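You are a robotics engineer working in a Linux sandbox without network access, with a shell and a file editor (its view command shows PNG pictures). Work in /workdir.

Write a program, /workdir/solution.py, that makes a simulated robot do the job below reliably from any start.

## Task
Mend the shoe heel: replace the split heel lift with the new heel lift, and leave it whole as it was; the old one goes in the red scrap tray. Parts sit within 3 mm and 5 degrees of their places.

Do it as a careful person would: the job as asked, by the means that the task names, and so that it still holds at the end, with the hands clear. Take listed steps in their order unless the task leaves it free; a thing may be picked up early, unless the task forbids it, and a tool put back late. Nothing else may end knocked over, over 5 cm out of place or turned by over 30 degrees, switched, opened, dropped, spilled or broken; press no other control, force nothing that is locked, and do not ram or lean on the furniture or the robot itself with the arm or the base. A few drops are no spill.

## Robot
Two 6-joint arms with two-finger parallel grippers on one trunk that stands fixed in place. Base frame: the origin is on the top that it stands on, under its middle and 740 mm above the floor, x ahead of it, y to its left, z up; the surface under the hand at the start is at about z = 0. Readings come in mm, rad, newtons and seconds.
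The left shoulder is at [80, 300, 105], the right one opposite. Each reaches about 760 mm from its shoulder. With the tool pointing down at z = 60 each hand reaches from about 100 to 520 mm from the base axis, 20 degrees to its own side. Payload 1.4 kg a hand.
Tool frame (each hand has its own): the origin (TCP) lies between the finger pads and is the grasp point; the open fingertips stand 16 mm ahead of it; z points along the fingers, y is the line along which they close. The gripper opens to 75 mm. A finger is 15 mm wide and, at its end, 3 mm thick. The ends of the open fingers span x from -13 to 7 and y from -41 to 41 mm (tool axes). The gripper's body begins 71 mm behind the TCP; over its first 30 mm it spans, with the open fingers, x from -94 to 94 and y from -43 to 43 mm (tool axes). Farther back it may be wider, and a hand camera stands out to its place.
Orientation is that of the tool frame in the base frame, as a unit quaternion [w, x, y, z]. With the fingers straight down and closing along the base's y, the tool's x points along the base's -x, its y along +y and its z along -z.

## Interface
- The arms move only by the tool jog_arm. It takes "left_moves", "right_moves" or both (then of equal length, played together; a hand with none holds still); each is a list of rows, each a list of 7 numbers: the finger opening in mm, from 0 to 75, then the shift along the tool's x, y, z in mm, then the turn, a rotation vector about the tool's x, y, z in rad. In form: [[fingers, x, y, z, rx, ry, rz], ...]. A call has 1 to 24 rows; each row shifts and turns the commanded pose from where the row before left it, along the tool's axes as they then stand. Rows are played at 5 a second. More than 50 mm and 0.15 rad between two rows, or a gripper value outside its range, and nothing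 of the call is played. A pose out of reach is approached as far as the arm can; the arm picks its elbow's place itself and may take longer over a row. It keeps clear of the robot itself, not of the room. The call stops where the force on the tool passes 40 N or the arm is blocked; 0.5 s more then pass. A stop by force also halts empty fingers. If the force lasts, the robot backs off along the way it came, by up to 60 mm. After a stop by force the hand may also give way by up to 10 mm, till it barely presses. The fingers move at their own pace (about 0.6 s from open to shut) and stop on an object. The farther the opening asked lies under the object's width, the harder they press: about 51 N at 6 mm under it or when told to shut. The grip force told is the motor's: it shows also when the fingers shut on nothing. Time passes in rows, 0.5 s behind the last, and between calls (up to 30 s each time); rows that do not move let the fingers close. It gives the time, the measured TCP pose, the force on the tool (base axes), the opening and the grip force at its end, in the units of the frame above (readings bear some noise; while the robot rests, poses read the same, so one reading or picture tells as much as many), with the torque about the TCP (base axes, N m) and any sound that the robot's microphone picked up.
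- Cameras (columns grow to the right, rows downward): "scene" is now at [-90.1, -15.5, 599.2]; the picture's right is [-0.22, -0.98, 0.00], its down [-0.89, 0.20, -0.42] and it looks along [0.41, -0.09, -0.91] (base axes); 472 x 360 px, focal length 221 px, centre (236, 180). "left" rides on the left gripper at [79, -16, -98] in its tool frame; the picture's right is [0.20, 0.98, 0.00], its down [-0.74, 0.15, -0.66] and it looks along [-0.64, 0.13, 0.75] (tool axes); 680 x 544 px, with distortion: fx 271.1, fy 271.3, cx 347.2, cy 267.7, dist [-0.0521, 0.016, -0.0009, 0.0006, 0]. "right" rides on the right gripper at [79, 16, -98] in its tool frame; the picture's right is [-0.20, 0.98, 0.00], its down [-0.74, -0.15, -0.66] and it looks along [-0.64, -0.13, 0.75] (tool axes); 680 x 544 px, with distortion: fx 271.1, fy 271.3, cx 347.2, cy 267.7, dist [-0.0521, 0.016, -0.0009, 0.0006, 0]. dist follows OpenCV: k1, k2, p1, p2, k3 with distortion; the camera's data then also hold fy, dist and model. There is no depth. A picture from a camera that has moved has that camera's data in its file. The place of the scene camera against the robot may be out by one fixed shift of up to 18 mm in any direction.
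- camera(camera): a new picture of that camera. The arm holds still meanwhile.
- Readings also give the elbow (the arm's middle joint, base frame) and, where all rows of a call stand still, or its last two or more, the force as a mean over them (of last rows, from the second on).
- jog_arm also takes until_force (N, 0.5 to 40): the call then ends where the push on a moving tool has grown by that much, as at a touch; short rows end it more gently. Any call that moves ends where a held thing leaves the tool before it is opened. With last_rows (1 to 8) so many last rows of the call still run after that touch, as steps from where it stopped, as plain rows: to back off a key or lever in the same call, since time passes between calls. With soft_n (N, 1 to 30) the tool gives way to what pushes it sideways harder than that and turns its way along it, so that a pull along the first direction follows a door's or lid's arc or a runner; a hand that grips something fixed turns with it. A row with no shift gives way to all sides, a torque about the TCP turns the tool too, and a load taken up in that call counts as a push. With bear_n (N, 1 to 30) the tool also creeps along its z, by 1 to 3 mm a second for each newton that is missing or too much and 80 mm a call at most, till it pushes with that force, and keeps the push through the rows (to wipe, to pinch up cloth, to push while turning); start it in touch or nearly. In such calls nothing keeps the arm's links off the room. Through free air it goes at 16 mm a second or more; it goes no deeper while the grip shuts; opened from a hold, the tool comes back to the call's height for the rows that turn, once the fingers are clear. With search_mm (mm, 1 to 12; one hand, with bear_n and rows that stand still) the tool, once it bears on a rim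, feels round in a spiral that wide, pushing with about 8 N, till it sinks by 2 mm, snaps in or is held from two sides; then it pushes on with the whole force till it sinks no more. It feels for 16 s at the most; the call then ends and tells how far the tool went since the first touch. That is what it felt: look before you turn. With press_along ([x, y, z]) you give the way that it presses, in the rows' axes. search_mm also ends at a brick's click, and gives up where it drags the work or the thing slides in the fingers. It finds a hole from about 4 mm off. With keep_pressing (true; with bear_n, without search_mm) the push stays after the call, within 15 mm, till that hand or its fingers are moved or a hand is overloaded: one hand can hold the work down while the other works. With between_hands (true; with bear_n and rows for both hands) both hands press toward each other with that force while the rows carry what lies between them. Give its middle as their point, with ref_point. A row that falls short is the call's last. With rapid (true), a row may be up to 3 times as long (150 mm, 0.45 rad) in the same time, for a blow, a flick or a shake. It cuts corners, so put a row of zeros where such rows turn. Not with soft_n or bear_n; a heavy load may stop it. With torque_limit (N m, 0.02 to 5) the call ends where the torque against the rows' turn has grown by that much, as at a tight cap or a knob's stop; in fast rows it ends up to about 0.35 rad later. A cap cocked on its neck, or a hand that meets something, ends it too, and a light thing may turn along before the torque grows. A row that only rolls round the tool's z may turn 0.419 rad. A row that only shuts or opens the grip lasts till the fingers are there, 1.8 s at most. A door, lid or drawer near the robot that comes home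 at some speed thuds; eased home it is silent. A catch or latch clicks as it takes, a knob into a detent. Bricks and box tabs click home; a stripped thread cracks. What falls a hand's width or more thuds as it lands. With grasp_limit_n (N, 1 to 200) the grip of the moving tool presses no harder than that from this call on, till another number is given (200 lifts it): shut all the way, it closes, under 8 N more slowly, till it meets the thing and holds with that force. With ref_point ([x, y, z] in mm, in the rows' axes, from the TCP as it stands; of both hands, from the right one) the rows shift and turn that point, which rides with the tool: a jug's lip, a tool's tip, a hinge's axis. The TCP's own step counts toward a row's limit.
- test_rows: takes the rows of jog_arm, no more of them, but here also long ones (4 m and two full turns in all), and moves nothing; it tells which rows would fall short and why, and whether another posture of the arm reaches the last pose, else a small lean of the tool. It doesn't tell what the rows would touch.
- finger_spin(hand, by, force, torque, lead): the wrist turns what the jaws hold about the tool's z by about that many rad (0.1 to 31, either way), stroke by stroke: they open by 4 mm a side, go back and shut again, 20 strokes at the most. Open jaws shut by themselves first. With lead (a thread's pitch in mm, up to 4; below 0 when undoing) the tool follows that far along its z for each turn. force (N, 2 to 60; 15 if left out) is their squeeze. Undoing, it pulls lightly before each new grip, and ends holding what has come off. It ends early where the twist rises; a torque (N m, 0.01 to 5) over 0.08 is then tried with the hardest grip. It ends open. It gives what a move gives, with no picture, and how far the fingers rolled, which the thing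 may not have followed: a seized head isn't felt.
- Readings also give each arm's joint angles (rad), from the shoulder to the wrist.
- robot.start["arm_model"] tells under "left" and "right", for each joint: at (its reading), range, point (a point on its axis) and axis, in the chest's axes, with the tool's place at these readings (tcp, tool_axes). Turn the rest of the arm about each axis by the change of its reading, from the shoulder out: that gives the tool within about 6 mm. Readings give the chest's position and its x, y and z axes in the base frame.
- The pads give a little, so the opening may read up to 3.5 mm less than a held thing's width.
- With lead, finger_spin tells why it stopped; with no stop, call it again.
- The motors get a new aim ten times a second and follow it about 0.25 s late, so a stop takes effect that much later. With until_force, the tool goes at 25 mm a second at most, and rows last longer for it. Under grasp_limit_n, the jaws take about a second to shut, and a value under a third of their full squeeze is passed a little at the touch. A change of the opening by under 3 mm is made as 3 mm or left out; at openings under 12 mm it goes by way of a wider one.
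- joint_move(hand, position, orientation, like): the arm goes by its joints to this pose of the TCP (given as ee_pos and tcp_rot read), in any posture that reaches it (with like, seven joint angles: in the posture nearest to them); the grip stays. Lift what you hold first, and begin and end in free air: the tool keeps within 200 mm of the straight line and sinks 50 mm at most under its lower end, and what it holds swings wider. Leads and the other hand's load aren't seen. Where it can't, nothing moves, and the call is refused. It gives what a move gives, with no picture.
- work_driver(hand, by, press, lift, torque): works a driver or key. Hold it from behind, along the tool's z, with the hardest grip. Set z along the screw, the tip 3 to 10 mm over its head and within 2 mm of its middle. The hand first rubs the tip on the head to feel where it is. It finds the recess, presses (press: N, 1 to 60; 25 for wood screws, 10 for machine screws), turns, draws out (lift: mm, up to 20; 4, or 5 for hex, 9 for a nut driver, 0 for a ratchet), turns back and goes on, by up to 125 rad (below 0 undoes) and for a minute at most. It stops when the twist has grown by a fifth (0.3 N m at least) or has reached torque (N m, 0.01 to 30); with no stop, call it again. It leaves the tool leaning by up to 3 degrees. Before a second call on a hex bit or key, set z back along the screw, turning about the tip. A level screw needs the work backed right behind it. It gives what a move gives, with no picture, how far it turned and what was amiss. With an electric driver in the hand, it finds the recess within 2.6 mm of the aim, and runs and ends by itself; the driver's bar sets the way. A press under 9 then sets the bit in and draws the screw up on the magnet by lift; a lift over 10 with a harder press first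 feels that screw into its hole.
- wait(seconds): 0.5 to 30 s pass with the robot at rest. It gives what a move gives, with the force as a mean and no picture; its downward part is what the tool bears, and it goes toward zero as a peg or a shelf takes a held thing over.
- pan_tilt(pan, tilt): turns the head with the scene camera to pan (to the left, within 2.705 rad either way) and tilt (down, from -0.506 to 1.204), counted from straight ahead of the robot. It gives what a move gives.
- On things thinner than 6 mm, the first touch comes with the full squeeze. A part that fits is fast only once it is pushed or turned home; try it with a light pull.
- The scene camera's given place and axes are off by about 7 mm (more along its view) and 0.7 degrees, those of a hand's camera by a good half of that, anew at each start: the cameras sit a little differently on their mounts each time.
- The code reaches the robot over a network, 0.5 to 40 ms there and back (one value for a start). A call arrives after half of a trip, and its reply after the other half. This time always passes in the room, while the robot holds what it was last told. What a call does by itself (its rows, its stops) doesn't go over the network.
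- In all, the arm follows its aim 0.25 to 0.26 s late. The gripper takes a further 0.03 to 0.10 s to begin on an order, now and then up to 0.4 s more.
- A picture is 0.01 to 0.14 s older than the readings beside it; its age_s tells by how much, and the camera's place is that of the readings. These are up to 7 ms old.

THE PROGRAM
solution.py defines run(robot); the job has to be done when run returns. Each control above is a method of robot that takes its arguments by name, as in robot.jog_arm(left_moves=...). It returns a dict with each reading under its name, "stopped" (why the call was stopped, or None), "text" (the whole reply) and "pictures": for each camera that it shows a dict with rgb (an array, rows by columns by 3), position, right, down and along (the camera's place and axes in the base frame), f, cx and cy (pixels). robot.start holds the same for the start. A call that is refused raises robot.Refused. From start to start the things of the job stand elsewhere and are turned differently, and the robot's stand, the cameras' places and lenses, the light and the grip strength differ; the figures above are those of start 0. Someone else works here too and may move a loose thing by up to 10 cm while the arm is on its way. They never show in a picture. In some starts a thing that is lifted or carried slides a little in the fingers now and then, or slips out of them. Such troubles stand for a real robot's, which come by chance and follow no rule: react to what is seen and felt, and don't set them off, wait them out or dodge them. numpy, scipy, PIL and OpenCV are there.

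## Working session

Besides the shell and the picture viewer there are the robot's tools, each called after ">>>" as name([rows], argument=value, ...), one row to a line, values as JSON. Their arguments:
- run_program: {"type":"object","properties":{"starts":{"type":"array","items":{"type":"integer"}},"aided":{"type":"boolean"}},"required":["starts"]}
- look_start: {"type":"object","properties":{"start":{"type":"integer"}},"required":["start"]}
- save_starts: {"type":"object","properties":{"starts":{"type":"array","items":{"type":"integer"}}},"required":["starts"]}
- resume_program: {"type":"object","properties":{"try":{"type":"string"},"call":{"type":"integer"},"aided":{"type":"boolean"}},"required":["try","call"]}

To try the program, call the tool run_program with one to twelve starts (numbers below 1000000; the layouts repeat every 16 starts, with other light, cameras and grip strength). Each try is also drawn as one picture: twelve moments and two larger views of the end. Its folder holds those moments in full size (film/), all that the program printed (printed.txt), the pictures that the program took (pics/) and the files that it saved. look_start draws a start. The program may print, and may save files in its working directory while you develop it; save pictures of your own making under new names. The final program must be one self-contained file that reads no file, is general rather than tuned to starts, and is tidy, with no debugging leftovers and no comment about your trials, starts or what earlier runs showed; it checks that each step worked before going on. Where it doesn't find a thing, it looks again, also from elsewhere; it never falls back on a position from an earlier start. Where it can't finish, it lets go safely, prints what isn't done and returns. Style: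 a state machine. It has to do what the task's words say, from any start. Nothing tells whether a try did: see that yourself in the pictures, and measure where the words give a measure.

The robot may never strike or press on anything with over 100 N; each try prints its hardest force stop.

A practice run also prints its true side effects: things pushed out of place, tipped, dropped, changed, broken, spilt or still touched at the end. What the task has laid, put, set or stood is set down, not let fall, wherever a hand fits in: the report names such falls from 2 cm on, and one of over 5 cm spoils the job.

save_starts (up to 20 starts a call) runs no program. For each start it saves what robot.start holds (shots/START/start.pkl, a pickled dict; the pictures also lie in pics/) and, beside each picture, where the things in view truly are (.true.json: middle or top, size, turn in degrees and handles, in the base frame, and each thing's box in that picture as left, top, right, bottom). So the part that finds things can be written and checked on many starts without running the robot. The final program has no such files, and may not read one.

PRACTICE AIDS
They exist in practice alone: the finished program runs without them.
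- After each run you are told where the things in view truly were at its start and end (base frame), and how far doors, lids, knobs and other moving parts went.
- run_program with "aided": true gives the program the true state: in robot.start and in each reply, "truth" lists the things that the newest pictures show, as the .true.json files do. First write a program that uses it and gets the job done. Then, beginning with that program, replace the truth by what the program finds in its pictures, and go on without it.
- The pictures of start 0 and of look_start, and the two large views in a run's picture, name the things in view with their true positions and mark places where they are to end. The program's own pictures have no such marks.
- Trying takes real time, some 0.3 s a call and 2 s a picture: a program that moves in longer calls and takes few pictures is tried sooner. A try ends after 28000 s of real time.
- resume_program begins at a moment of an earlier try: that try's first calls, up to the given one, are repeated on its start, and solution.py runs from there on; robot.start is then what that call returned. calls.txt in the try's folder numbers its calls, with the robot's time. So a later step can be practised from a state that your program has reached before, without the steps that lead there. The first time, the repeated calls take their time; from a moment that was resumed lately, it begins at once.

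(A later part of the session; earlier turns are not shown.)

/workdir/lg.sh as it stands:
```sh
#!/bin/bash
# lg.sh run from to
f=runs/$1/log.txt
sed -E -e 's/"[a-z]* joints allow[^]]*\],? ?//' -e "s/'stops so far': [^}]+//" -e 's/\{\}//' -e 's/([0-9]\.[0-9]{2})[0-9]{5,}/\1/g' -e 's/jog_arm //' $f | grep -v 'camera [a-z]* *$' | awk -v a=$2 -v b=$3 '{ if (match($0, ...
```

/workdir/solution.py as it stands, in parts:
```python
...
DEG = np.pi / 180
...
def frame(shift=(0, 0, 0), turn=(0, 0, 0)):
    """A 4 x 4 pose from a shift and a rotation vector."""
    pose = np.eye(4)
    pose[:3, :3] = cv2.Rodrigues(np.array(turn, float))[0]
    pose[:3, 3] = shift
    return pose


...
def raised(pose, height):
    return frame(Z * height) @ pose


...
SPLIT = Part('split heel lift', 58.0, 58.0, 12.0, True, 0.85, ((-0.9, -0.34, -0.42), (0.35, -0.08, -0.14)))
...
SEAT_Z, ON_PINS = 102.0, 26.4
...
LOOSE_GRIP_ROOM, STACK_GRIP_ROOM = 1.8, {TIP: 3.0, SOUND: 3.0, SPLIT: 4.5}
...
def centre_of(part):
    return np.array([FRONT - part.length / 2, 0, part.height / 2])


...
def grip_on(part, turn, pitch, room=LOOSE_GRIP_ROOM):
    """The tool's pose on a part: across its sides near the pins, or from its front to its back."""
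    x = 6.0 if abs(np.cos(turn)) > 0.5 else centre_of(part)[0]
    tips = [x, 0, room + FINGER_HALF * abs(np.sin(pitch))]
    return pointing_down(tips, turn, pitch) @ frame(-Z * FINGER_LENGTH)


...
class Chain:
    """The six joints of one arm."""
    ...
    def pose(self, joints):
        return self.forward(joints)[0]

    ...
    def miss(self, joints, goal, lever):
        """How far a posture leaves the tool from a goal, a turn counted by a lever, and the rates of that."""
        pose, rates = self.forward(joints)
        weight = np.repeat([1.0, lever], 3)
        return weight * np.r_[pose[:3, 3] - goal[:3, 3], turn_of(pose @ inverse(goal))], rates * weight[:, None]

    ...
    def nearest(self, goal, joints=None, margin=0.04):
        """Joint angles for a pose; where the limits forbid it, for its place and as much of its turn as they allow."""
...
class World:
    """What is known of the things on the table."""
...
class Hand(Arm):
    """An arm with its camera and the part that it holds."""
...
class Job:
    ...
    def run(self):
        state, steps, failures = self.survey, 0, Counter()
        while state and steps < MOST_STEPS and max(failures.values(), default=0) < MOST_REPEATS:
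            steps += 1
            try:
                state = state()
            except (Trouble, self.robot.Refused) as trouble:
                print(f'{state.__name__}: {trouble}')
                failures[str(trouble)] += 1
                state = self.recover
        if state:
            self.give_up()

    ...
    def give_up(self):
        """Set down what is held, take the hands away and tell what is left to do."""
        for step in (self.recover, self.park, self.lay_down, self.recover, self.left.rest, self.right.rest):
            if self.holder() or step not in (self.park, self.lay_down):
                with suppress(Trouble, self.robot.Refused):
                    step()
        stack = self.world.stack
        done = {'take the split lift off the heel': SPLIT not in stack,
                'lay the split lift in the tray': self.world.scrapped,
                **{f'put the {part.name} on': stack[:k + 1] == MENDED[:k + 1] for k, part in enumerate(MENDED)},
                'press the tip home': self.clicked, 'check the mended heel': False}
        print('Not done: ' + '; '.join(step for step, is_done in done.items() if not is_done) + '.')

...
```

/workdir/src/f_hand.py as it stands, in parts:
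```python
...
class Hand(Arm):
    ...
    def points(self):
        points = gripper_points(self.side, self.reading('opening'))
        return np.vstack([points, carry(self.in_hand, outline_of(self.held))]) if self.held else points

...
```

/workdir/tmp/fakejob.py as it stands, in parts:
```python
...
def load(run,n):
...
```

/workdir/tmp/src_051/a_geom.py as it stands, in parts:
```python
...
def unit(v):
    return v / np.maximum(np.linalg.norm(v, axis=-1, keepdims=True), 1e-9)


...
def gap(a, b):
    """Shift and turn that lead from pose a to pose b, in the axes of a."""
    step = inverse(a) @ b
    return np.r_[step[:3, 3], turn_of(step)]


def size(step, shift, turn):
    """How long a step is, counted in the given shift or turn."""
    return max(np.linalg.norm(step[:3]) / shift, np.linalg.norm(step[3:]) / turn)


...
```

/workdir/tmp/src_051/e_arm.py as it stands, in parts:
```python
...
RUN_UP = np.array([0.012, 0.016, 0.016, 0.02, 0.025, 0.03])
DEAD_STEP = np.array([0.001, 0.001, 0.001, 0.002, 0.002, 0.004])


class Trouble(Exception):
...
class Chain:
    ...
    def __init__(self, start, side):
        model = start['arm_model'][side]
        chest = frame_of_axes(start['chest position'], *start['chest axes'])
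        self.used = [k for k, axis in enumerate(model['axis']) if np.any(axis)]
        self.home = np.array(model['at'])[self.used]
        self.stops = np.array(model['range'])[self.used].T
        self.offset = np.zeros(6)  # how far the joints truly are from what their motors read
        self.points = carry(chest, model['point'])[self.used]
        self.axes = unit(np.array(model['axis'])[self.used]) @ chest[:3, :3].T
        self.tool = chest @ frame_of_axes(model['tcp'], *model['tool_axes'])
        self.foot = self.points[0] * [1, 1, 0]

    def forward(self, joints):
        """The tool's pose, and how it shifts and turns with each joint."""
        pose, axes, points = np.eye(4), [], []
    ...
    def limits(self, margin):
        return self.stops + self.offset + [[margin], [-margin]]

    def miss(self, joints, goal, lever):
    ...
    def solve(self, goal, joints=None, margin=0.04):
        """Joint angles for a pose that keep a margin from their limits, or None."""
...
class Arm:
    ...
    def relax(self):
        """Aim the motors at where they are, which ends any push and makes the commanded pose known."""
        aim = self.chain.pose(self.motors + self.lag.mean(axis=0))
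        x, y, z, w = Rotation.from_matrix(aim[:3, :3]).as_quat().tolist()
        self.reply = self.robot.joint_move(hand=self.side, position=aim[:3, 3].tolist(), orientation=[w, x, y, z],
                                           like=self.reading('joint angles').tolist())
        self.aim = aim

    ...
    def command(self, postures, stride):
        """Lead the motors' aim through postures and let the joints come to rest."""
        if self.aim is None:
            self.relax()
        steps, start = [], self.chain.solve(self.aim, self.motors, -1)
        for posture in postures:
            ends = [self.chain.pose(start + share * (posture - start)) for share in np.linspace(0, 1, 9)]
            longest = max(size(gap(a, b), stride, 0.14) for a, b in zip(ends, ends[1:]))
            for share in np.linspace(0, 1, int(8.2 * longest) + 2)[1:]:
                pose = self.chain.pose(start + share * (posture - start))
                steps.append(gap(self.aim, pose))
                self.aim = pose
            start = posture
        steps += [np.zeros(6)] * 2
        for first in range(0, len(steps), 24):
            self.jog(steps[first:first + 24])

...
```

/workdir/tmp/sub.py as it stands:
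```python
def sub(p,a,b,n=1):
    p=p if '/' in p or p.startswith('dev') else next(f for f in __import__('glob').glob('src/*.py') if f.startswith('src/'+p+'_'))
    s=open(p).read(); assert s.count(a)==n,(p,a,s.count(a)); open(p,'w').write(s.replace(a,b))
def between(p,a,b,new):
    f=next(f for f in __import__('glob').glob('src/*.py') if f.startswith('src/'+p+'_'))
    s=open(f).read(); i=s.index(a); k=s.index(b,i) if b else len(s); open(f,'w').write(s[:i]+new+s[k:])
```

```bash
cd /workdir; cat dev_hook.py; cat build.sh resume.sh lg2.sh; cat tmp/sub.py; ls runs | tail -30; ls runs/068_start254; tail -30 runs/068_start254/printed.txt; tail -15 runs/068_start254/calls.txt
```

```text
# ---- DEV
import re as _re, time as _time
np.set_printoptions(precision=1, suppress=True, linewidth=200)
VERBOSE = True
_log = []
def _p(*a):
    line = ' '.join(str(x) for x in a); _log.append(line)
class _Spy:
    def __init__(s, r): s.r = r; s.start = r.start; s.Refused = r.Refused; s.t = 0; s.n = 0; s.truth = {}
    def __getattr__(s, name):
        def call(**kw):
            rep = getattr(s.r, name)(**kw); s.t = rep.get('time', s.t); s.n += 1
            for t in rep.get('truth', []):
                if 'centre' in t: s.truth[t['name']] = t
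            extra = {k: v for k, v in rep.items() if not _re.match(r'(left|right|chest|head|time|text|pictures|truth|age|stops)', k) and v}
            h = kw.get('hand') or kw.get('camera') or next((k[:-6] for k in kw if k.endswith('_moves')), None)
            if name == 'camera': _p(f'   #{s.n} camera', h, extra or '')
            elif h: _p(f'   #{s.n} {s.t}', name, h, len(kw.get(h+'_moves', [])), rep[h+'_ee_pos'], 'F', rep.get(h+'_mean force', rep[h+'_ft_force']), 'T', rep[h+'_ft_torque'], 'g', rep[h+'_opening'], rep[h+'_grasp_force'], extra or '')
            return rep
        return call
def _g(e): return f'{e[:3]} {e[3:]/DEG}'
def _wrap(cls, name, after):
    f = getattr(cls, name)
    def w(self, *a, **k):
        out = f(self, *a, **k); after(self, out, *a, **k); return out
    w.__name__ = name; setattr(cls, name, w)
_fit = fit_model; _last = []
def fit_model(*a, **k):
    f = _fit(*a, **k)
    if f: _last.append(f'{f.score:.2f}/{f.count}')
    return f
def _fits():
    s = ' '.join(_last[-7:]); _last.clear(); return s
_wrap(Hand, 'see_stand', lambda s, o, *a, **k: _p('      stand', o, _fits(), s.stand[:3, 3], round(heading(s.stand)/DEG, 1), 'off', s.chain.offset/DEG, ('held@stand ' + _g(gap(s.stand, s.tool@s.in_hand))) if s.held else ''))
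_wrap(Hand, 'see_held', lambda s, o, *a: _p('      held', s.held.name, _fits(), 'tips', carry(inverse(s.in_hand), Z*16), 'rot', turn_of(inverse(s.in_hand)@inverse(pointing_down((0, 0, 0), 0)))/DEG, 'tint', [round(float(v), 2) for v in a[0].top_tint(s.held, inverse(s.mount)@s.in_hand)]))
_wrap(Hand, 'see_part', lambda s, o, *a: _p('      part', a[1].name, _fits(), None if o is None else (o[:3, 3], round(heading(o)/DEG), round(tilt(o)/DEG), np.round(a[0].top_tint(a[1], inverse(a[0].pose)@o), 2).tolist())))
_wrap(Hand, 'approach', lambda s, o, g: _p('      approach err', (s.tool-g)[:3, 3]))
_wrap(Hand, 'push_down', lambda s, o, *a: _p('      push', a, round(o, 1), 'lag', (1e3*(s.chain.solve(s.aim, s.motors, -1)-s.motors)).round()))
_wrap(Job, 'inspect', lambda s, o, part, place, *a: _p('    inspect', part.name, place, o[0] and o[0].side))
_wrap(Job, "track_down", lambda s, o, part, *a, **k: _p('    tracked', part.name, len(o), s.world.lying[part][:3, 3] if part in s.world.lying else ''))
_sp = sight_parts
def sight_parts(shot, part, *a):
    out = _sp(shot, part, *a); _p('      sighted', _fits(), [(round(float(s), 2), p[:3, 3].round().tolist(), round(tilt(p)/DEG)) for s, p in out]); return out
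_wrap(Job, 'grips_for', lambda s, o, h, part, pose, direct=False: direct or _p('    grips', h.side, [(round(float(m), 1), round(float(r)), t, round(np.arcsin(-g[2, 0])/DEG)) for m, r, _, t, g in o[:4]]))
def _state(name):
    f = getattr(Job, name)
    def w(self):
        part = self.holder().held if self.holder() else self.wanted()
        _save(self); _p(f'== {name} {part.name if part else ""} t={self.robot.t} #{self.robot.n}'); _seq.append(f'{name}:{part.name.split()[0] if part else ""}#{self.robot.n}')
        try: return f(self)
        except Exception as e: _p('   !!', repr(e), _fits()); _seq[-1] += '!'; raise
    w.__name__ = name; setattr(Job, name, w)
_seq = []
for _n in ('survey', 'take_off', 'park', 'scrap', 'search', 'pick_up', 'put_on', 'press_home', 'recover', 'finish', 'turn_over', 'topple', 'draw_out', 'check'):
    if hasattr(Job, _n): _state(_n)
import pickle as _pk
_PARTS = {p.name: p for p in (TIP, SOUND, SPLIT, NEW)}
def _enc(x):
    if isinstance(x, Part): return ('#P', x.name)
    if isinstance(x, Block): return ('#B', tuple(x))
    if isinstance(x, dict): return ('#C' if isinstance(x, Counter) else '#D', [(_enc(k), _enc(v)) for k, v in x.items() if k not in ('pictures', 'truth')])
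    if isinstance(x, (list, tuple, set)): return ('#' + type(x).__name__, [_enc(v) for v in x])
    return x
def _dec(x):
    if not isinstance(x, tuple): return x
    t, v = x
    if t == '#P': return _PARTS[v]
    if t == '#B': return Block(*v)
    if t in ('#D', '#C'): return (Counter if t == '#C' else dict)({_dec(k): _dec(w) for k, w in v})
    return {'#list': list, '#tuple': tuple, '#set': set}[t](_dec(w) for w in v)
_states = {}
def _own(o): return _enc({k: v for k, v in vars(o).items() if k not in ('robot', 'world', 'chain', 'left', 'right', 'hands', 'head_views', 'survey', 'shove', 'wanted')})
def _save(job): _states[job.robot.n] = _pk.dumps((_enc(job.robot.start), [_own(o) for o in (job, job.world, job.left, job.right, job.left.chain, job.right.chain)]))
RESUME = FIRST = None
def run(robot):
    spy = _Spy(robot)
    if RESUME:
        start, own = _pk.loads(RESUME[1]); spy.start = _dec(start); spy.n = RESUME[0]
    job = Job(spy)
    if RESUME:
        for o, d in zip((job, job.world, job.left, job.right, job.left.chain, job.right.chain), own): vars(o).update(_dec(d))
        job.survey = job.choose
    try: FIRST(job) if FIRST else job.run()
    finally:
        _pk.dump(_states, open('states.pkl', 'wb')); open('log.txt', 'w').write('\n'.join(_log)); print(' '.join(_seq))
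#!/bin/bash
cd /workdir
python3 - "$@" <<'PY'
import glob,sys
s='\n\n\n'.join(open(f).read().strip('\n') for f in sorted(glob.glob('src/[a-z]_*.py')))+'\n'
for f in sys.argv[1:]: s+=open(f).read()
compile(s,'solution.py','exec'); open('solution.py','w').write(s); print(s.count('\n'),'lines')
PY
#!/bin/bash
# resume.sh run call [extra hook]
cd /workdir
python3 - "$1" "$2" <<'PY'
import pickle,sys
s=pickle.load(open(f'runs/{sys.argv[1]}/states.pkl','rb')); n=int(sys.argv[2])
open('tmp/resume_hook.py','w').write(f'\nRESUME = ({n}, {s[n]!r})\n')
PY
./build.sh dev_hook.py tmp/resume_hook.py $3
#!/bin/bash
./lg.sh "$@" | grep -v "stand False" | sed -E 's/ T \[[^]]*\]//; s/ tint \[[^]]*\]//; s/(heel lift|heel tip)//; s/  +/ /g; s/array//'
def sub(p,a,b,n=1):
    p=p if '/' in p or p.startswith('dev') else next(f for f in __import__('glob').glob('src/*.py') if f.startswith('src/'+p+'_'))
    s=open(p).read(); assert s.count(a)==n,(p,a,s.count(a)); open(p,'w').write(s.replace(a,b))
def between(p,a,b,new):
    f=next(f for f in __import__('glob').glob('src/*.py') if f.startswith('src/'+p+'_'))
    s=open(f).read(); i=s.index(a); k=s.index(b,i) if b else len(s); open(f,'w').write(s[:i]+new+s[k:])
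066_start192
066_start197
066_start200
066_start201
066_start204
066_start206
067_start236
067_start237
067_start238
067_start239
067_start240
067_start241
067_start242
067_start243
067_start244
067_start245
067_start246
067_start247
068_start248
068_start249
068_start250
068_start251
068_start252
068_start253
068_start254
068_start255
068_start256
068_start257
068_start258
068_start264
calls.txt
film
film.png
pics
printed.txt
solution.py
Traceback (most recent call last):
  File "solution.py", line 1810, in run
    Job(robot).run()
    ~~~~~~~~~~~~~~^^
  File "solution.py", line 1284, in run
    state = state()
  File "solution.py", line 1443, in take_off
    hand.glide(raised(goal(least=0.75, whole=True, search=True), 22))
    ~~~~~~~~~~^^^^^^^^^^^^^^^^^^^^^^^^^^^^^^^^^^^^^^^^^^^^^^^^^^^^^^^
  File "solution.py", line 919, in glide
    self.follow(self.line(self.joints, goal, stride), stride + 20, free)
    ~~~~~~~~~~~^^^^^^^^^^^^^^^^^^^^^^^^^^^^^^^^^^^^^^^^^^^^^^^^^^^^^^^^^
  File "solution.py", line 893, in follow
    self.command(np.clip(aims, *(self.chain.stops + [[0.005], [-0.005]])), stride)
    ~~~~~~~~~~~~^^^^^^^^^^^^^^^^^^^^^^^^^^^^^^^^^^^^^^^^^^^^^^^^^^^^^^^^^^^^^^^^^^
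  File "solution.py", line 871, in command
    ends = [self.chain.pose(start + share * (posture - start)) for share in np.linspace(0, 1, 9)]
                                             ~~~~~~~~^~~~~~~
TypeError: unsupported operand type(s) for -: 'float' and 'NoneType'
50 83.0 s camera
51 86.2 s jog_arm
52 86.2 s camera
53 88.0 s jog_arm
54 89.6 s jog_arm
55 90.7 s jog_arm
56 92.1 s jog_arm
57 93.6 s jog_arm
58 96.0 s jog_arm
59 97.2 s jog_arm
60 98.0 s joint_move
61 103.3 s jog_arm
62 107.7 s jog_arm
63 107.7 s camera
64 108.7 s joint_move
```

```bash
cd /workdir; cp solution.py tmp/solution_068.py; cat > tmp/probe_hook.py <<'E'


def run(robot):
    np.set_printoptions(precision=3, suppress=True, linewidth=200)
    print(robot.start['text'][:1500])
    print(robot.start.keys())
E
./build.sh tmp/probe_hook.py
```

```text
1816 lines
```

>>> resume_program(try="068_start254", call=64)

```text
start 254: the program ran to its end; ended at 109 s after 0 calls; force stops 0; side effects: none; picture: runs/069_start254/film.png
truly, at the start (base frame, mm): new heel lift middle [339.0, 242.0, 6.0], turned 54.0 degrees; sound heel lift middle [250.0, 171.0, 120.0], turned -90.0 degrees; rubber heel tip middle [250.0, 170.0, 132.0], turned -90.0 degrees; split heel lift middle [250.0, 171.0, 108.0], turned -90.0 degrees; red scrap tray top [320.0, -200.0, 4.0], turned -90.0 degrees; red scrap tray middle [320.0, -200.0, 15.0], turned -90.0 degrees; lift board middle [310.0, 400.0, 8.0], turned -90.0 degrees; mended loafer middle [578.0, -287.0, 44.0], turned -82.0 degrees; narrow heel lift middle [312.0, 450.0, 22.0], turned 0.0 degrees; leaflet middle [622.0, 354.0, 133.0], turned -100.0 degrees; mended loafer middle [682.0, -273.0, 44.0], turned -82.0 degrees
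truly, at the end (base frame, mm): new heel lift middle [339.0, 242.0, 6.0], turned 54.0 degrees; sound heel lift middle [81.0, 584.0, 6.0], turned 83.0 degrees; rubber heel tip middle [176.0, 555.0, 6.0], turned 64.0 degrees; split heel lift middle [251.0, 171.0, 108.0], turned -90.0 degrees; lift board middle [310.0, 400.0, 8.0], turned -90.0 degrees; narrow heel lift middle [312.0, 450.0, 22.0], turned 0.0 degrees; red scrap tray middle [320.0, -200.0, 15.0], turned -90.0 degrees; leaflet middle [622.0, 354.0, 133.0], turned -100.0 degrees
time: 108.7
left_ee_pos: [-6.9, 563.2, 184.8]
left_tcp_rot: [-0.077, 0.791, -0.601, -0.087]
left_ft_force: [-0.3, 0.2, -1.3]
left_ft_torque: [0.06, -0.02, -0.01]
left_opening: 74.7
left_grasp_force: 0.1
left_joint angles: [-1.831, -0.023, 0.0, 1.593, 1.339, 1.557, 0.012]
left_elbow: [56.0, 314.0, 369.0]
right_ee_pos: [245.8, 176.3, 201.4]
right_tcp_rot: [-0.207, 0.678, -0.678, -0.193]
right_ft_force: [-0.3, 0.5, -0.3]
right_ft_torque: [0.02, -0.02, 0.0]
right_opening: 75.1
right_grasp_force: 0.1
right_joint angles: [1.162, 0.894, 0.0, 0.241, 1.464, 1.372, -0.353]
right_elbow: [149.2, -93.0, 270.1]
chest position: [0.0, -0.1, 105.1]
chest axes: [[1.0, 0.0, 0.0], [0.0, 1.0, 0.0], [0.0, 0.0, 1.0]]
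head pan, tilt: [-0.3, 1.148]
dict_keys(['stopped', 'text', 'time', 'left_ee_pos', 'left_tcp_rot', 'left_ft_force', 'left_ft_torque', 'left_opening', 'left_grasp_force', 'left_joint angles', 'left_elbow', 'right_ee_pos', 'right_tcp_rot', 'right_ft_force', 'right_ft_torque', 'right_opening', 'right_grasp_force', 'right_joint angles', 'right_elbow', 'chest position', 'chest axes', 'head pan, tilt', 'pictures', 'arm_model'])
```

```bash
cd /workdir; ./build.sh; cmp solution.py tmp/solution_066.py && echo same
```

```text
1810 lines
same
```

```bash
cd /workdir; cat tmp/lib.py | head -40; ls shots | head -50; cat > tmp/t.py <<'E'
import pickle, numpy as np
exec(open('solution.py').read())
np.set_printoptions(precision=3, suppress=True, linewidth=200)
st=pickle.load(open('shots/0/start.pkl','rb'))
c=Chain(st,'right')
print(c.stops, c.home, c.used); print(c.points); print(c.axes)
m=np.array([1.162, 0.894, 0.241, 1.464, 1.372, -0.353])
for e in np.arange(0.0,0.8,0.04):
    j=m.copy(); j[2]=e
    r=c.miss(j,np.eye(4),200)[1]
    print(round(e,2), np.linalg.svd(r)[1][-1].round(1), c.pose(j)[:3,3])
E
python3 - < tmp/t.py
```

```text
import glob, pickle, sys, json, time, os
for f in sorted(glob.glob('src/[a-z]_*.py')): exec(compile(open(f).read(), f, 'exec'))
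import vis
np.set_printoptions(precision=2,suppress=True,linewidth=170)
def pics(n,cam): return sorted(glob.glob(f'data/{n}/pics/*_{cam}.png'))
def truth(n): return json.load(open(f'data/{n}/truth2.json'))
def tpose(t,part):
    p=frame(t['centre'],Z*t['yaw']*DEG); return p@frame(-centre_of(part))
def drawfit(s,model,pose,box=None,scale=2,gamma=.8,extra=()):
    o=Outline(s,model,pose);px=o.place(pose)[0];c=o.clarities(pose)>.4
    rgb=s.rgb.copy(); rgb[s.covered>0]=rgb[s.covered>0]*.7+[0,0,70]
    return vis.zoom({'rgb':rgb.clip(0,255).astype(np.uint8)},box or (0,0,s.width,s.height),scale,lines=extra,pts=[(px[c],(0,255,0)),(px[~c],(255,0,255))],gamma=gamma)
def tile(ims,cols):
    h=max(i.shape[0] for i in ims);w=max(i.shape[1] for i in ims);W=np.zeros((h*((len(ims)+cols-1)//cols),w*cols,3),np.uint8)
    for k,i in enumerate(ims): W[(k//cols)*h:(k//cols)*h+i.shape[0],(k%cols)*w:(k%cols)*w+i.shape[1]]=i
    return W
def cover_hand(s,hand,mount,opening):
    for side,o in finger_outlines(hand,opening):
        root=np.array([[x,y+opening/2,-66] for x in (-36,10) for y in (0,25)])*[1,side,1]
        s.cover(carry(inverse(mount),np.vstack([o,root])))
    s.cover(carry(inverse(mount),corners_of((-45,-60,-110),(25,60,-62))))
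def handshot(f,hand,opening=75,mounts={}):
    d=os.path.dirname(f); 
    if (d,hand) not in mounts:
        s0=Shot(vis.load(f'{d}/000_{hand}.png')); mounts[d,hand]=inverse(fit_model(s0,finger_model(hand,75),inverse(MOUNTS[hand]),spread(4,.4),20).pose)
    s=Shot(vis.load(f)); cover_hand(s,hand,mounts[d,hand],opening); s.mount=mounts[d,hand]; return s
def runpics(run):
    """call number -> picture file"""
    calls=[l.split() for l in open(f'runs/{run}/calls.txt')]
    ns=[int(c[0]) for c in calls if c[-1]=='camera']
    fs=[f for f in sorted(glob.glob(f'runs/{run}/pics/*.png'),key=lambda f:int(os.path.basename(f).split('_')[0])) if not os.path.basename(f).startswith('000')]
    assert len(ns)==len(fs),(len(ns),len(fs))
    return dict(zip(ns,fs))
def logpics(run):
    """logged call number -> picture file"""
    fs=sorted([f for f in glob.glob(f'runs/{run}/pics/*.png') if not os.path.basename(f).startswith('000')],key=lambda f:int(os.path.basename(f).split('_')[0]))
    seq=[]
    for l in open(f'runs/{run}/log.txt'):
        if ' camera ' in l and l.strip().startswith('#'): seq.append(int(l.split()[0][1:]))
        if 'DROP' in l: seq+=[-1,-1]
0
1
10
11
12
13
14
15
2
3
4
5
6
7
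8
9
[[-2.583 -1.536  0.035 -1.536  0.035 -2.059]
 [ 3.019  2.059  3.054  1.536  3.107  2.059]] [0.01  0.446 1.289 1.415 1.549 0.018] [0, 1, 3, 4, 5, 6]
[[  59.9 -299.8   64.1]
 [  79.9 -299.6  105. ]
 [ 193.8 -298.5  343.2]
 [ 445.3 -296.1  362.2]
 [ 484.2 -295.7  287.9]
 [ 444.4 -295.3  252.9]]
[[ 0.     0.     1.   ]
 [-0.01   1.     0.   ]
 [-0.01   1.     0.   ]
 [-0.01   1.     0.   ]
 [-1.    -0.01   0.009]
 [-0.009  0.022 -1.   ]]
0.0 16.5 [249.973 183.904 271.505]
0.04 13.7 [249.897 183.729 259.763]
0.08 11.0 [249.635 183.123 248.039]
0.12 8.2 [249.186 182.087 236.35 ]
0.16 5.5 [248.552 180.623 224.715]
0.2 2.7 [247.733 178.733 213.154]
0.24 0.0 [246.731 176.421 201.684]
0.28 2.7 [245.548 173.69  190.324]
0.32 5.5 [244.185 170.544 179.092]
0.36 8.2 [242.645 166.988 168.006]
0.4 10.9 [240.93  163.028 157.084]
0.44 13.6 [239.042 158.671 146.344]
0.48 16.4 [236.985 153.923 135.802]
0.52 19.1 [234.762 148.792 125.475]
0.56 21.8 [232.377 143.286 115.38 ]
0.6 24.5 [229.834 137.415 105.533]
0.64 27.2 [227.136 131.186  95.95 ]
0.68 29.9 [224.287 124.611  86.646]
0.72 32.7 [221.293 117.7    77.636]
0.76 35.4 [218.159 110.464  68.935]
```

```bash
cd /workdir; cat src/a_geom.py; grep -n "\.aim" src/*.py tmp/*_hook.py dev_hook.py | cut -c1-170 | grep -v resume_hook; grep -n "def bare_room" -A12 src/d_find.py
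```

```text
"""Mend a shoe heel: swap its split lift for the new one and put the rest of the heel back.

The rubber tip and the sound lift are drawn off the pins and parked, the split lift goes in the red tray,
and the new lift, the sound lift and the tip go back on; the tip is pressed until it clicks.
Things are found by fitting their outlines to pictures. Lengths are in millimetres, angles in radians.
"""
from collections import Counter, namedtuple
from contextlib import suppress
from itertools import cycle, product

import cv2
import numpy as np
from scipy.ndimage import minimum_filter1d, uniform_filter1d
from scipy.optimize import least_squares
from scipy.spatial.transform import Rotation

DEG = np.pi / 180
X, Y, Z = np.eye(3)


# ---------------------------------------------------------------- frames

def unit(v):
    return v / np.maximum(np.linalg.norm(v, axis=-1, keepdims=True), 1e-9)


def frame(shift=(0, 0, 0), turn=(0, 0, 0)):
    """A 4 x 4 pose from a shift and a rotation vector."""
    pose = np.eye(4)
    pose[:3, :3] = cv2.Rodrigues(np.array(turn, float))[0]
    pose[:3, 3] = shift
    return pose


def frame_of_axes(origin, x, y, z):
    u, _, vt = np.linalg.svd(np.array([x, y, z], float).T)
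    pose = frame(origin)
    pose[:3, :3] = u @ vt
    return pose


def inverse(pose):
    return np.linalg.inv(pose)


def carry(pose, points):
    return np.asarray(points, float) @ pose[:3, :3].T + pose[:3, 3]


def turn_of(matrix):
    return Rotation.from_matrix(matrix[:3, :3]).as_rotvec()


def gap(a, b):
    """Shift and turn that lead from pose a to pose b, in the axes of a."""
    step = inverse(a) @ b
    return np.r_[step[:3, 3], turn_of(step)]


def size(step, shift, turn):
    """How long a step is, counted in the given shift or turn."""
    return max(np.linalg.norm(step[:3]) / shift, np.linalg.norm(step[3:]) / turn)


def wrapped(angle):
    return (angle + np.pi) % (2 * np.pi) - np.pi


def raised(pose, height):
    return frame(Z * height) @ pose


def heading(pose):
    return np.arctan2(pose[1, 0], pose[0, 0])


def tilt(pose):
    return np.arccos(np.clip(pose[2, 2], -1, 1))


def level(pose, height):
    """The same place and heading, lying flat at the given height."""
    return frame([*pose[:2, 3], height], Z * heading(pose))


def pointing_down(place, way, pitch=0.0):
    """A tool pose with the fingers down, leaning forward by pitch; its camera is at the back."""
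    return frame(place, Z * way) @ frame(turn=Y * (np.pi - pitch))


def spread(shift, turn):
    """Standard deviations of a pose: millimetres and degrees in, millimetres and radians out."""
    return np.r_[np.broadcast_to(shift, 3), np.broadcast_to(turn, 3) * DEG]


src/e_arm.py:95:        self.aim = None
src/e_arm.py:134:        self.aim = aim
src/e_arm.py:144:            self.aim = None
src/e_arm.py:149:        if self.aim is None:
src/e_arm.py:151:        steps, start = [], self.chain.solve(self.aim, self.motors, -1)
src/e_arm.py:157:                steps.append(gap(self.aim, pose))
src/e_arm.py:158:                self.aim = pose
src/e_arm.py:179:            self.aim = None
src/f_hand.py:242:            part, self.held, self.aim = self.held, None, None
src/f_hand.py:275:        self.aim = None
tmp/drop_hook.py:11:        self.aim = None
dev_hook.py:40:_wrap(Hand, 'push_down', lambda s, o, *a: _p('      push', a, round(o, 1), 'lag', (1e3*(s.chain.solve(s.aim, s.motors, -1)-s.motors)).round()))
103:def bare_room(shot, place):
104-    """How far, up to 30 mm, a place on the table is from anything else that a picture shows."""
105-    return TopView(shot, place * (X + Y), 30, 2.0).room(unseen_is_bare=True)[15, 15] if shot else 0.0
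106-
107-
108-def sightings(shot, part, fits, least_face=0.3):
109-    """Scores and poses of the fits that show a part's holes and tint, the best first.
110-
111-    Enough of its face has to be turned to the camera: edge-on, its outline fits any two straight lines.
112-    """
113-    found = [(fit.score, shot.pose @ fit.pose) for fit in fits
114-             if fit and fit.marks > 0.68 and -fit.pose[:3, 2] @ unit(fit.pose[:3, 3]) > least_face
115-             and tint_error(shot.top_tint(part, fit.pose), part, shot.shade) < 1]
```

```bash
cd /workdir; cat > tmp/t.py <<'E'
exec(open('tmp/sub.py').read())
sub('e','''DEAD_STEP = np.array([0.001, 0.001, 0.001, 0.002, 0.002, 0.004])
''','''DEAD_STEP = np.array([0.001, 0.001, 0.001, 0.002, 0.002, 0.004])
LEAST_BEND = 0.2  # of the elbow: a straight arm cannot move its hand every way
''')
sub('e','''        self.foot = self.points[0] * [1, 1, 0]
''','''        self.foot = self.points[0] * [1, 1, 0]
        upper_arm, forearm = unit(np.diff(self.points[1:4], axis=0))
        self.straight = self.home[2] - np.arccos(upper_arm @ forearm)  # the elbow's angle at full stretch
''')
sub('e','''        return self.stops + self.offset + [[margin], [-margin]]
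''','''        limits = self.stops + self.offset
        limits[0, 2] = max(limits[0, 2], self.straight + LEAST_BEND)
        return limits + [[margin], [-margin]]
''')
sub('e','''        self.aim = None
        self.sounds = \'\'
''','''        self.aim = None  # the commanded posture, while it is known
        self.sounds = \'\'
''')
sub('e','''        aim = self.chain.pose(self.motors + self.lag.mean(axis=0))
        x, y, z, w = Rotation.from_matrix(aim[:3, :3]).as_quat().tolist()
        self.reply = self.robot.joint_move(hand=self.side, position=aim[:3, 3].tolist(), orientation=[w, x, y, z],
''','''        aim = self.motors + self.lag.mean(axis=0)
        pose = self.chain.pose(aim)
        x, y, z, w = Rotation.from_matrix(pose[:3, :3]).as_quat().tolist()
        self.reply = self.robot.joint_move(hand=self.side, position=pose[:3, 3].tolist(), orientation=[w, x, y, z],
''')
between('e','        steps, start = [], self.chain.solve(self.aim','        for first in range(0, len(steps), 24):','''        way = [self.aim]
        for posture in postures:
            ends = [self.chain.pose(joints) for joints in np.linspace(way[-1], posture, 9)]
            longest = max(size(gap(a, b), stride, 0.14) for a, b in zip(ends, ends[1:]))
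            way.extend(np.linspace(way[-1], posture, int(8.2 * longest) + 2)[1:])
        poses, self.aim = [self.chain.pose(joints) for joints in way], way[-1]
        steps = [gap(a, b) for a, b in zip(poses, poses[1:])] + [np.zeros(6)] * 2
''')
sub('dev_hook.py','s.chain.solve(s.aim, s.motors, -1)','s.aim')
E
python3 - < tmp/t.py; ./build.sh; sed -n 125,172p src/e_arm.py
```

```text
1813 lines
        tool, rates = self.chain.forward(self.joints)
        rise = rates[2] + np.cross(rates[3:].T, seen[:3, 3] - tool[:3, 3])[:, 2]
        doubt = np.array([1.5, 0.4 * DEG, 0.4 * DEG])
        rates = np.vstack([rise, rates[3:5]]) / doubt[:, None]
        error = np.r_[height - seen[2, 3], np.cross(seen[:3, 2], Z)[:2]] / doubt
        firmness = np.diag((np.array([1, 0.7, 1, 2, 2, 1]) * DEG) ** -2)
        self.chain.offset = self.chain.offset + np.linalg.solve(rates.T @ rates + firmness, rates.T @ error)

    def relax(self):
        """Aim the motors at where they are, which ends any push and makes the commanded pose known."""
        aim = self.motors + self.lag.mean(axis=0)
        pose = self.chain.pose(aim)
        x, y, z, w = Rotation.from_matrix(pose[:3, :3]).as_quat().tolist()
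        self.reply = self.robot.joint_move(hand=self.side, position=pose[:3, 3].tolist(), orientation=[w, x, y, z],
                                           like=self.reading('joint angles').tolist())
        self.aim = aim

    def send(self, steps, **options):
        rows = [[float(self.fingers), *map(float, step)] for step in steps]
        self.reply = self.robot.jog_arm(**{f'{self.side}_moves': rows}, **options)
        self.sounds += str(self.reply.get('heard') or '')

    def jog(self, steps):
        self.send(steps)
        if self.reply['stopped'] or 'out of reach' in self.reply['text']:
            self.aim = None
            raise Trouble(f"the {self.side} hand stopped: {self.reply['stopped'] or 'out of reach'}")

    def command(self, postures, stride):
        """Lead the motors' aim through postures and let the joints come to rest."""
        if self.aim is None:
            self.relax()
        way = [self.aim]
        for posture in postures:
            ends = [self.chain.pose(joints) for joints in np.linspace(way[-1], posture, 9)]
            longest = max(size(gap(a, b), stride, 0.14) for a, b in zip(ends, ends[1:]))
            way.extend(np.linspace(way[-1], posture, int(8.2 * longest) + 2)[1:])
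        poses, self.aim = [self.chain.pose(joints) for joints in way], way[-1]
        steps = [gap(a, b) for a, b in zip(poses, poses[1:])] + [np.zeros(6)] * 2
        for first in range(0, len(steps), 24):
            self.jog(steps[first:first + 24])

    def follow(self, postures, stride=40.0, free=True):
        """Go through postures, aiming each joint ahead by as much as it trails. A move in free air tells how much."""
        aims, last, was = [], self.joints, np.zeros(6)
        for posture in postures:
            run = posture - last
            way = np.sign(run) * (np.abs(run) > DEAD_STEP)
```

```bash
cd /workdir; ls shots/0; cat > tmp/t.py <<'E'
import pickle, json, glob, numpy as np
exec(open('solution.py').read())
np.set_printoptions(precision=2, suppress=True, linewidth=200)
class R: pass
for n in range(16):
    r=R(); r.start=pickle.load(open(f'shots/{n}/start.pkl','rb'))
    t=json.load(open(glob.glob(f'shots/{n}/**/*scene*.true.json',recursive=True)[0]))
    t=t if isinstance(t,list) else t.get('things',t)
    sp=[x for x in t if 'split' in x['name']][0]
    if n==0: print(sp)
    c=sp.get('centre') or sp.get('middle')
    out=[]
    for bend in (0,0.2):
        LEAST_BEND=bend if bend else -1
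        w=World(); h=Hand(r,'right',w)
        seat=frame([c[0],c[1],SEAT_Z],Z*-90*DEG)@frame(-centre_of(SPLIT)*X)
        for pitch in (15,18,21,24,27,30):
            g=grip_on(SPLIT,np.pi,pitch*DEG,STACK_GRIP_ROOM[SPLIT])
            j=h.chain.solve(raised(seat@g,50))
            if j is not None: break
        top=h.chain.nearest(raised(seat@g,195-(seat@g)[2,3]))
        out.append(f'pitch {pitch} elbow@50 {j[2] if j is not None else -1:.2f} top {top} lean {np.linalg.norm(gap(h.chain.pose(top),seat@g)[3:])/DEG:.1f}')
    print(n,c[:2],h.chain.straight.round(3),' | '.join(out))
E
python3 - < tmp/t.py
```

```text
pics
start.pkl
{'name': 'split heel lift', 'centre': [250.0, 71.0, 108.0], 'size': [58.0, 58.0, 12.0], 'yaw': -90.0, 'tilt': 0, 'foot_top_z': [102.0, 114.0], 'box': [159, 137, 183, 159]}
0 [250.0, 71.0] 0.24 pitch 15 elbow@50 0.96 top [ 1.08  0.52  0.87  1.49  1.45 -0.47] lean 1.8 | pitch 15 elbow@50 0.96 top [ 1.08  0.52  0.87  1.49  1.45 -0.47] lean 1.8
1 [250.0, 171.0] 0.24 pitch 27 elbow@50 0.56 top [ 1.15  0.85  0.34  1.49  1.38 -0.38] lean 1.8 | pitch 27 elbow@50 0.56 top [ 1.15  0.77  0.48  1.4   1.38 -0.38] lean 2.6
2 [250.0, 71.0] 0.24 pitch 15 elbow@50 0.96 top [ 1.08  0.52  0.87  1.49  1.45 -0.47] lean 1.9 | pitch 15 elbow@50 0.96 top [ 1.08  0.52  0.87  1.49  1.45 -0.47] lean 1.9
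3 [250.0, 71.0] 0.24 pitch 15 elbow@50 0.96 top [ 1.08  0.52  0.87  1.49  1.45 -0.47] lean 1.9 | pitch 15 elbow@50 0.96 top [ 1.08  0.52  0.87  1.49  1.45 -0.47] lean 1.9
4 [250.0, 71.0] 0.24 pitch 15 elbow@50 0.96 top [ 1.08  0.52  0.87  1.49  1.45 -0.47] lean 1.8 | pitch 15 elbow@50 0.96 top [ 1.08  0.52  0.87  1.49  1.45 -0.47] lean 1.8
5 [150.0, 21.0] 0.24 pitch 15 elbow@50 1.47 top [ 1.29  0.16  1.36  1.37  1.5  -0.28] lean 0.0 | pitch 15 elbow@50 1.47 top [ 1.29  0.16  1.36  1.37  1.5  -0.28] lean 0.0
6 [200.0, 21.0] 0.24 pitch 15 elbow@50 1.39 top [ 1.14  0.23  1.27  1.4   1.46 -0.41] lean 0.0 | pitch 15 elbow@50 1.39 top [ 1.14  0.23  1.27  1.4   1.46 -0.41] lean 0.0
7 [200.0, 71.0] 0.241 pitch 15 elbow@50 1.12 top [ 1.2   0.44  0.98  1.47  1.48 -0.36] lean 0.0 | pitch 15 elbow@50 1.12 top [ 1.2   0.44  0.98  1.47  1.48 -0.36] lean 0.0
8 [250.0, 171.0] 0.241 pitch 27 elbow@50 0.56 top [ 1.15  0.85  0.34  1.49  1.38 -0.38] lean 1.8 | pitch 27 elbow@50 0.56 top [ 1.15  0.77  0.49  1.4   1.38 -0.38] lean 2.6
9 [250.0, 21.0] 0.24 pitch 15 elbow@50 1.25 top [ 1.02  0.34  1.12  1.45  1.43 -0.54] lean 0.0 | pitch 15 elbow@50 1.25 top [ 1.02  0.34  1.12  1.45  1.43 -0.54] lean 0.0
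10 [250.0, 71.0] 0.24 pitch 15 elbow@50 0.96 top [ 1.08  0.52  0.87  1.49  1.45 -0.47] lean 1.9 | pitch 15 elbow@50 0.96 top [ 1.08  0.52  0.87  1.49  1.45 -0.47] lean 1.9
11 [250.0, 71.0] 0.24 pitch 15 elbow@50 0.96 top [ 1.08  0.52  0.87  1.49  1.45 -0.47] lean 1.8 | pitch 15 elbow@50 0.96 top [ 1.08  0.52  0.87  1.49  1.45 -0.47] lean 1.8
12 [200.0, -29.0] 0.24 pitch 15 elbow@50 1.58 top [ 1.07  0.06  1.47  1.38  1.45 -0.48] lean 0.0 | pitch 15 elbow@50 1.58 top [ 1.07  0.06  1.47  1.38  1.45 -0.48] lean 0.0
13 [250.0, 71.0] 0.24 pitch 15 elbow@50 0.96 top [ 1.08  0.52  0.87  1.49  1.45 -0.47] lean 1.8 | pitch 15 elbow@50 0.96 top [ 1.08  0.52  0.87  1.49  1.45 -0.47] lean 1.8
14 [250.0, 171.0] 0.24 pitch 27 elbow@50 0.55 top [ 1.15  0.85  0.34  1.49  1.38 -0.38] lean 1.8 | pitch 27 elbow@50 0.55 top [ 1.15  0.77  0.49  1.4   1.38 -0.38] lean 2.6
15 [250.0, 71.0] 0.24 pitch 15 elbow@50 0.96 top [ 1.08  0.52  0.87  1.49  1.45 -0.47] lean 1.8 | pitch 15 elbow@50 0.96 top [ 1.08  0.52  0.87  1.49  1.45 -0.47] lean 1.8
```

```bash
cd /workdir; cat > tmp/t.py <<'E'
exec(open('tmp/sub.py').read())
sub('g','''            except (Trouble, self.robot.Refused) as trouble:
                print(f'{state.__name__}: {trouble}')
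''','''            except Exception as trouble:  # a refused call or a sum that breaks down is a failed step too
                print(f'{state.__name__}: {trouble}')
''')
sub('g','with suppress(Trouble, self.robot.Refused):','with suppress(Exception):')
E
python3 - < tmp/t.py; ./build.sh; cp solution.py tmp/solution_070.py; awk 'length>120' solution.py | wc -l; python3 -m pyflakes solution.py 2>&1 | head
```

```text
1813 lines
0
python3.13: No module named pyflakes
```

>>> run_program(starts=[254,270,273,280])

```text
start 254: the program ran to its end; ended at 360 s after 246 calls; force stops 0; side effects: none; picture: runs/070_start254/film.png
truly, at the start (base frame, mm): new heel lift middle [339.0, 242.0, 6.0], turned 54.0 degrees; sound heel lift middle [250.0, 171.0, 120.0], turned -90.0 degrees; rubber heel tip middle [250.0, 170.0, 132.0], turned -90.0 degrees; split heel lift middle [250.0, 171.0, 108.0], turned -90.0 degrees; red scrap tray top [320.0, -200.0, 4.0], turned -90.0 degrees; red scrap tray middle [320.0, -200.0, 15.0], turned -90.0 degrees; lift board middle [310.0, 400.0, 8.0], turned -90.0 degrees; mended loafer middle [578.0, -287.0, 44.0], turned -82.0 degrees; narrow heel lift middle [312.0, 450.0, 22.0], turned 0.0 degrees; leaflet middle [622.0, 354.0, 133.0], turned -100.0 degrees; mended loafer middle [682.0, -273.0, 44.0], turned -82.0 degrees
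truly, at the end (base frame, mm): new heel lift middle [251.0, 171.0, 108.0], turned -90.0 degrees; sound heel lift middle [251.0, 171.0, 120.0], turned -90.0 degrees; rubber heel tip middle [250.0, 170.0, 132.0], turned -89.0 degrees; split heel lift middle [339.0, -198.0, 10.0], turned -159.0 degrees; red scrap tray top [320.0, -200.0, 4.0], turned -90.0 degrees; narrow heel lift middle [312.0, 450.0, 22.0], turned 0.0 degrees; lift board middle [310.0, 400.0, 8.0], turned -90.0 degrees
put_on: the new heel lift slipped out of the fingers
The heel is mended and the split lift lies in the tray.

start 270: the program ran to its end; ended at 337 s after 230 calls; force stops 0; side effects: none; picture: runs/070_start270/film.png
truly, at the start (base frame, mm): new heel lift middle [339.0, 242.0, 6.0], turned 54.0 degrees; sound heel lift middle [250.0, 171.0, 120.0], turned -90.0 degrees; rubber heel tip middle [250.0, 170.0, 132.0], turned -90.0 degrees; split heel lift middle [250.0, 171.0, 108.0], turned -90.0 degrees; red scrap tray top [320.0, -200.0, 4.0], turned -90.0 degrees; red scrap tray middle [320.0, -200.0, 15.0], turned -90.0 degrees; lift board middle [310.0, 400.0, 8.0], turned -90.0 degrees; mended loafer middle [578.0, -287.0, 44.0], turned -82.0 degrees; narrow heel lift middle [312.0, 450.0, 22.0], turned 0.0 degrees; leaflet middle [622.0, 354.0, 133.0], turned -100.0 degrees; mended loafer middle [682.0, -273.0, 44.0], turned -82.0 degrees
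truly, at the end (base frame, mm): new heel lift middle [251.0, 171.0, 108.0], turned -90.0 degrees; sound heel lift middle [251.0, 171.0, 120.0], turned -90.0 degrees; rubber heel tip middle [250.0, 170.0, 132.0], turned -90.0 degrees; split heel lift middle [329.0, -203.0, 10.0], turned -160.0 degrees; red scrap tray top [320.0, -200.0, 4.0], turned -90.0 degrees; narrow heel lift middle [312.0, 450.0, 22.0], turned 0.0 degrees; lift board middle [310.0, 400.0, 8.0], turned -90.0 degrees
The heel is mended and the split lift lies in the tray.

start 273: the program ran to its end; ended at 327 s after 218 calls; force stops 0; side effects: none; picture: runs/070_start273/film.png
truly, at the start (base frame, mm): new heel lift middle [216.0, 308.0, 6.0], turned 168.0 degrees; sound heel lift middle [250.0, 171.0, 120.0], turned -90.0 degrees; rubber heel tip middle [250.0, 170.0, 132.0], turned -90.0 degrees; split heel lift middle [250.0, 171.0, 108.0], turned -90.0 degrees; red scrap tray top [320.0, -200.0, 4.0], turned -90.0 degrees; red scrap tray middle [320.0, -200.0, 15.0], turned -90.0 degrees; mended loafer middle [578.0, -287.0, 44.0], turned -82.0 degrees; lift board middle [310.0, 400.0, 8.0], turned -90.0 degrees; narrow heel lift middle [312.0, 450.0, 22.0], turned 0.0 degrees; leaflet middle [518.0, 474.0, 133.0], turned -98.0 degrees; mended loafer middle [682.0, -273.0, 44.0], turned -82.0 degrees
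truly, at the end (base frame, mm): new heel lift middle [250.0, 171.0, 108.0], turned -89.0 degrees; sound heel lift middle [249.0, 170.0, 120.0], turned -90.0 degrees; rubber heel tip middle [250.0, 170.0, 132.0], turned -90.0 degrees; split heel lift middle [324.0, -203.0, 10.0], turned -160.0 degrees; red scrap tray top [320.0, -200.0, 4.0], turned -90.0 degrees; narrow heel lift middle [312.0, 450.0, 22.0], turned 0.0 degrees; lift board middle [310.0, 400.0, 8.0], turned -90.0 degrees
The heel is mended and the split lift lies in the tray.

start 280: the program ran to its end; ended at 354 s after 228 calls; force stops 0; side effects: none; picture: runs/070_start280/film.png
truly, at the start (base frame, mm): new heel lift middle [171.0, 220.0, 12.0], turned 117.0 degrees; sound heel lift middle [250.0, 171.0, 120.0], turned -90.0 degrees; rubber heel tip middle [250.0, 170.0, 132.0], turned -90.0 degrees; split heel lift middle [250.0, 171.0, 108.0], turned -90.0 degrees; red scrap tray top [320.0, -200.0, 4.0], turned -90.0 degrees; leaflet middle [551.0, 323.0, 133.0], turned -109.0 degrees; red scrap tray middle [320.0, -200.0, 15.0], turned -90.0 degrees; lift board middle [310.0, 400.0, 8.0], turned -90.0 degrees; narrow heel lift middle [312.0, 450.0, 22.0], turned 0.0 degrees; mended loafer middle [578.0, -287.0, 44.0], turned -82.0 degrees; mended loafer middle [682.0, -273.0, 44.0], turned -82.0 degrees
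truly, at the end (base frame, mm): new heel lift middle [249.0, 171.0, 108.0], turned -90.0 degrees; sound heel lift middle [250.0, 171.0, 120.0], turned -90.0 degrees; rubber heel tip middle [250.0, 170.0, 132.0], turned -90.0 degrees; split heel lift middle [322.0, -201.0, 10.0], turned -162.0 degrees; red scrap tray top [320.0, -200.0, 4.0], turned -90.0 degrees; narrow heel lift middle [312.0, 450.0, 22.0], turned 0.0 degrees; lift board middle [310.0, 400.0, 8.0], turned -90.0 degrees
The heel is mended and the split lift lies in the tray.
```

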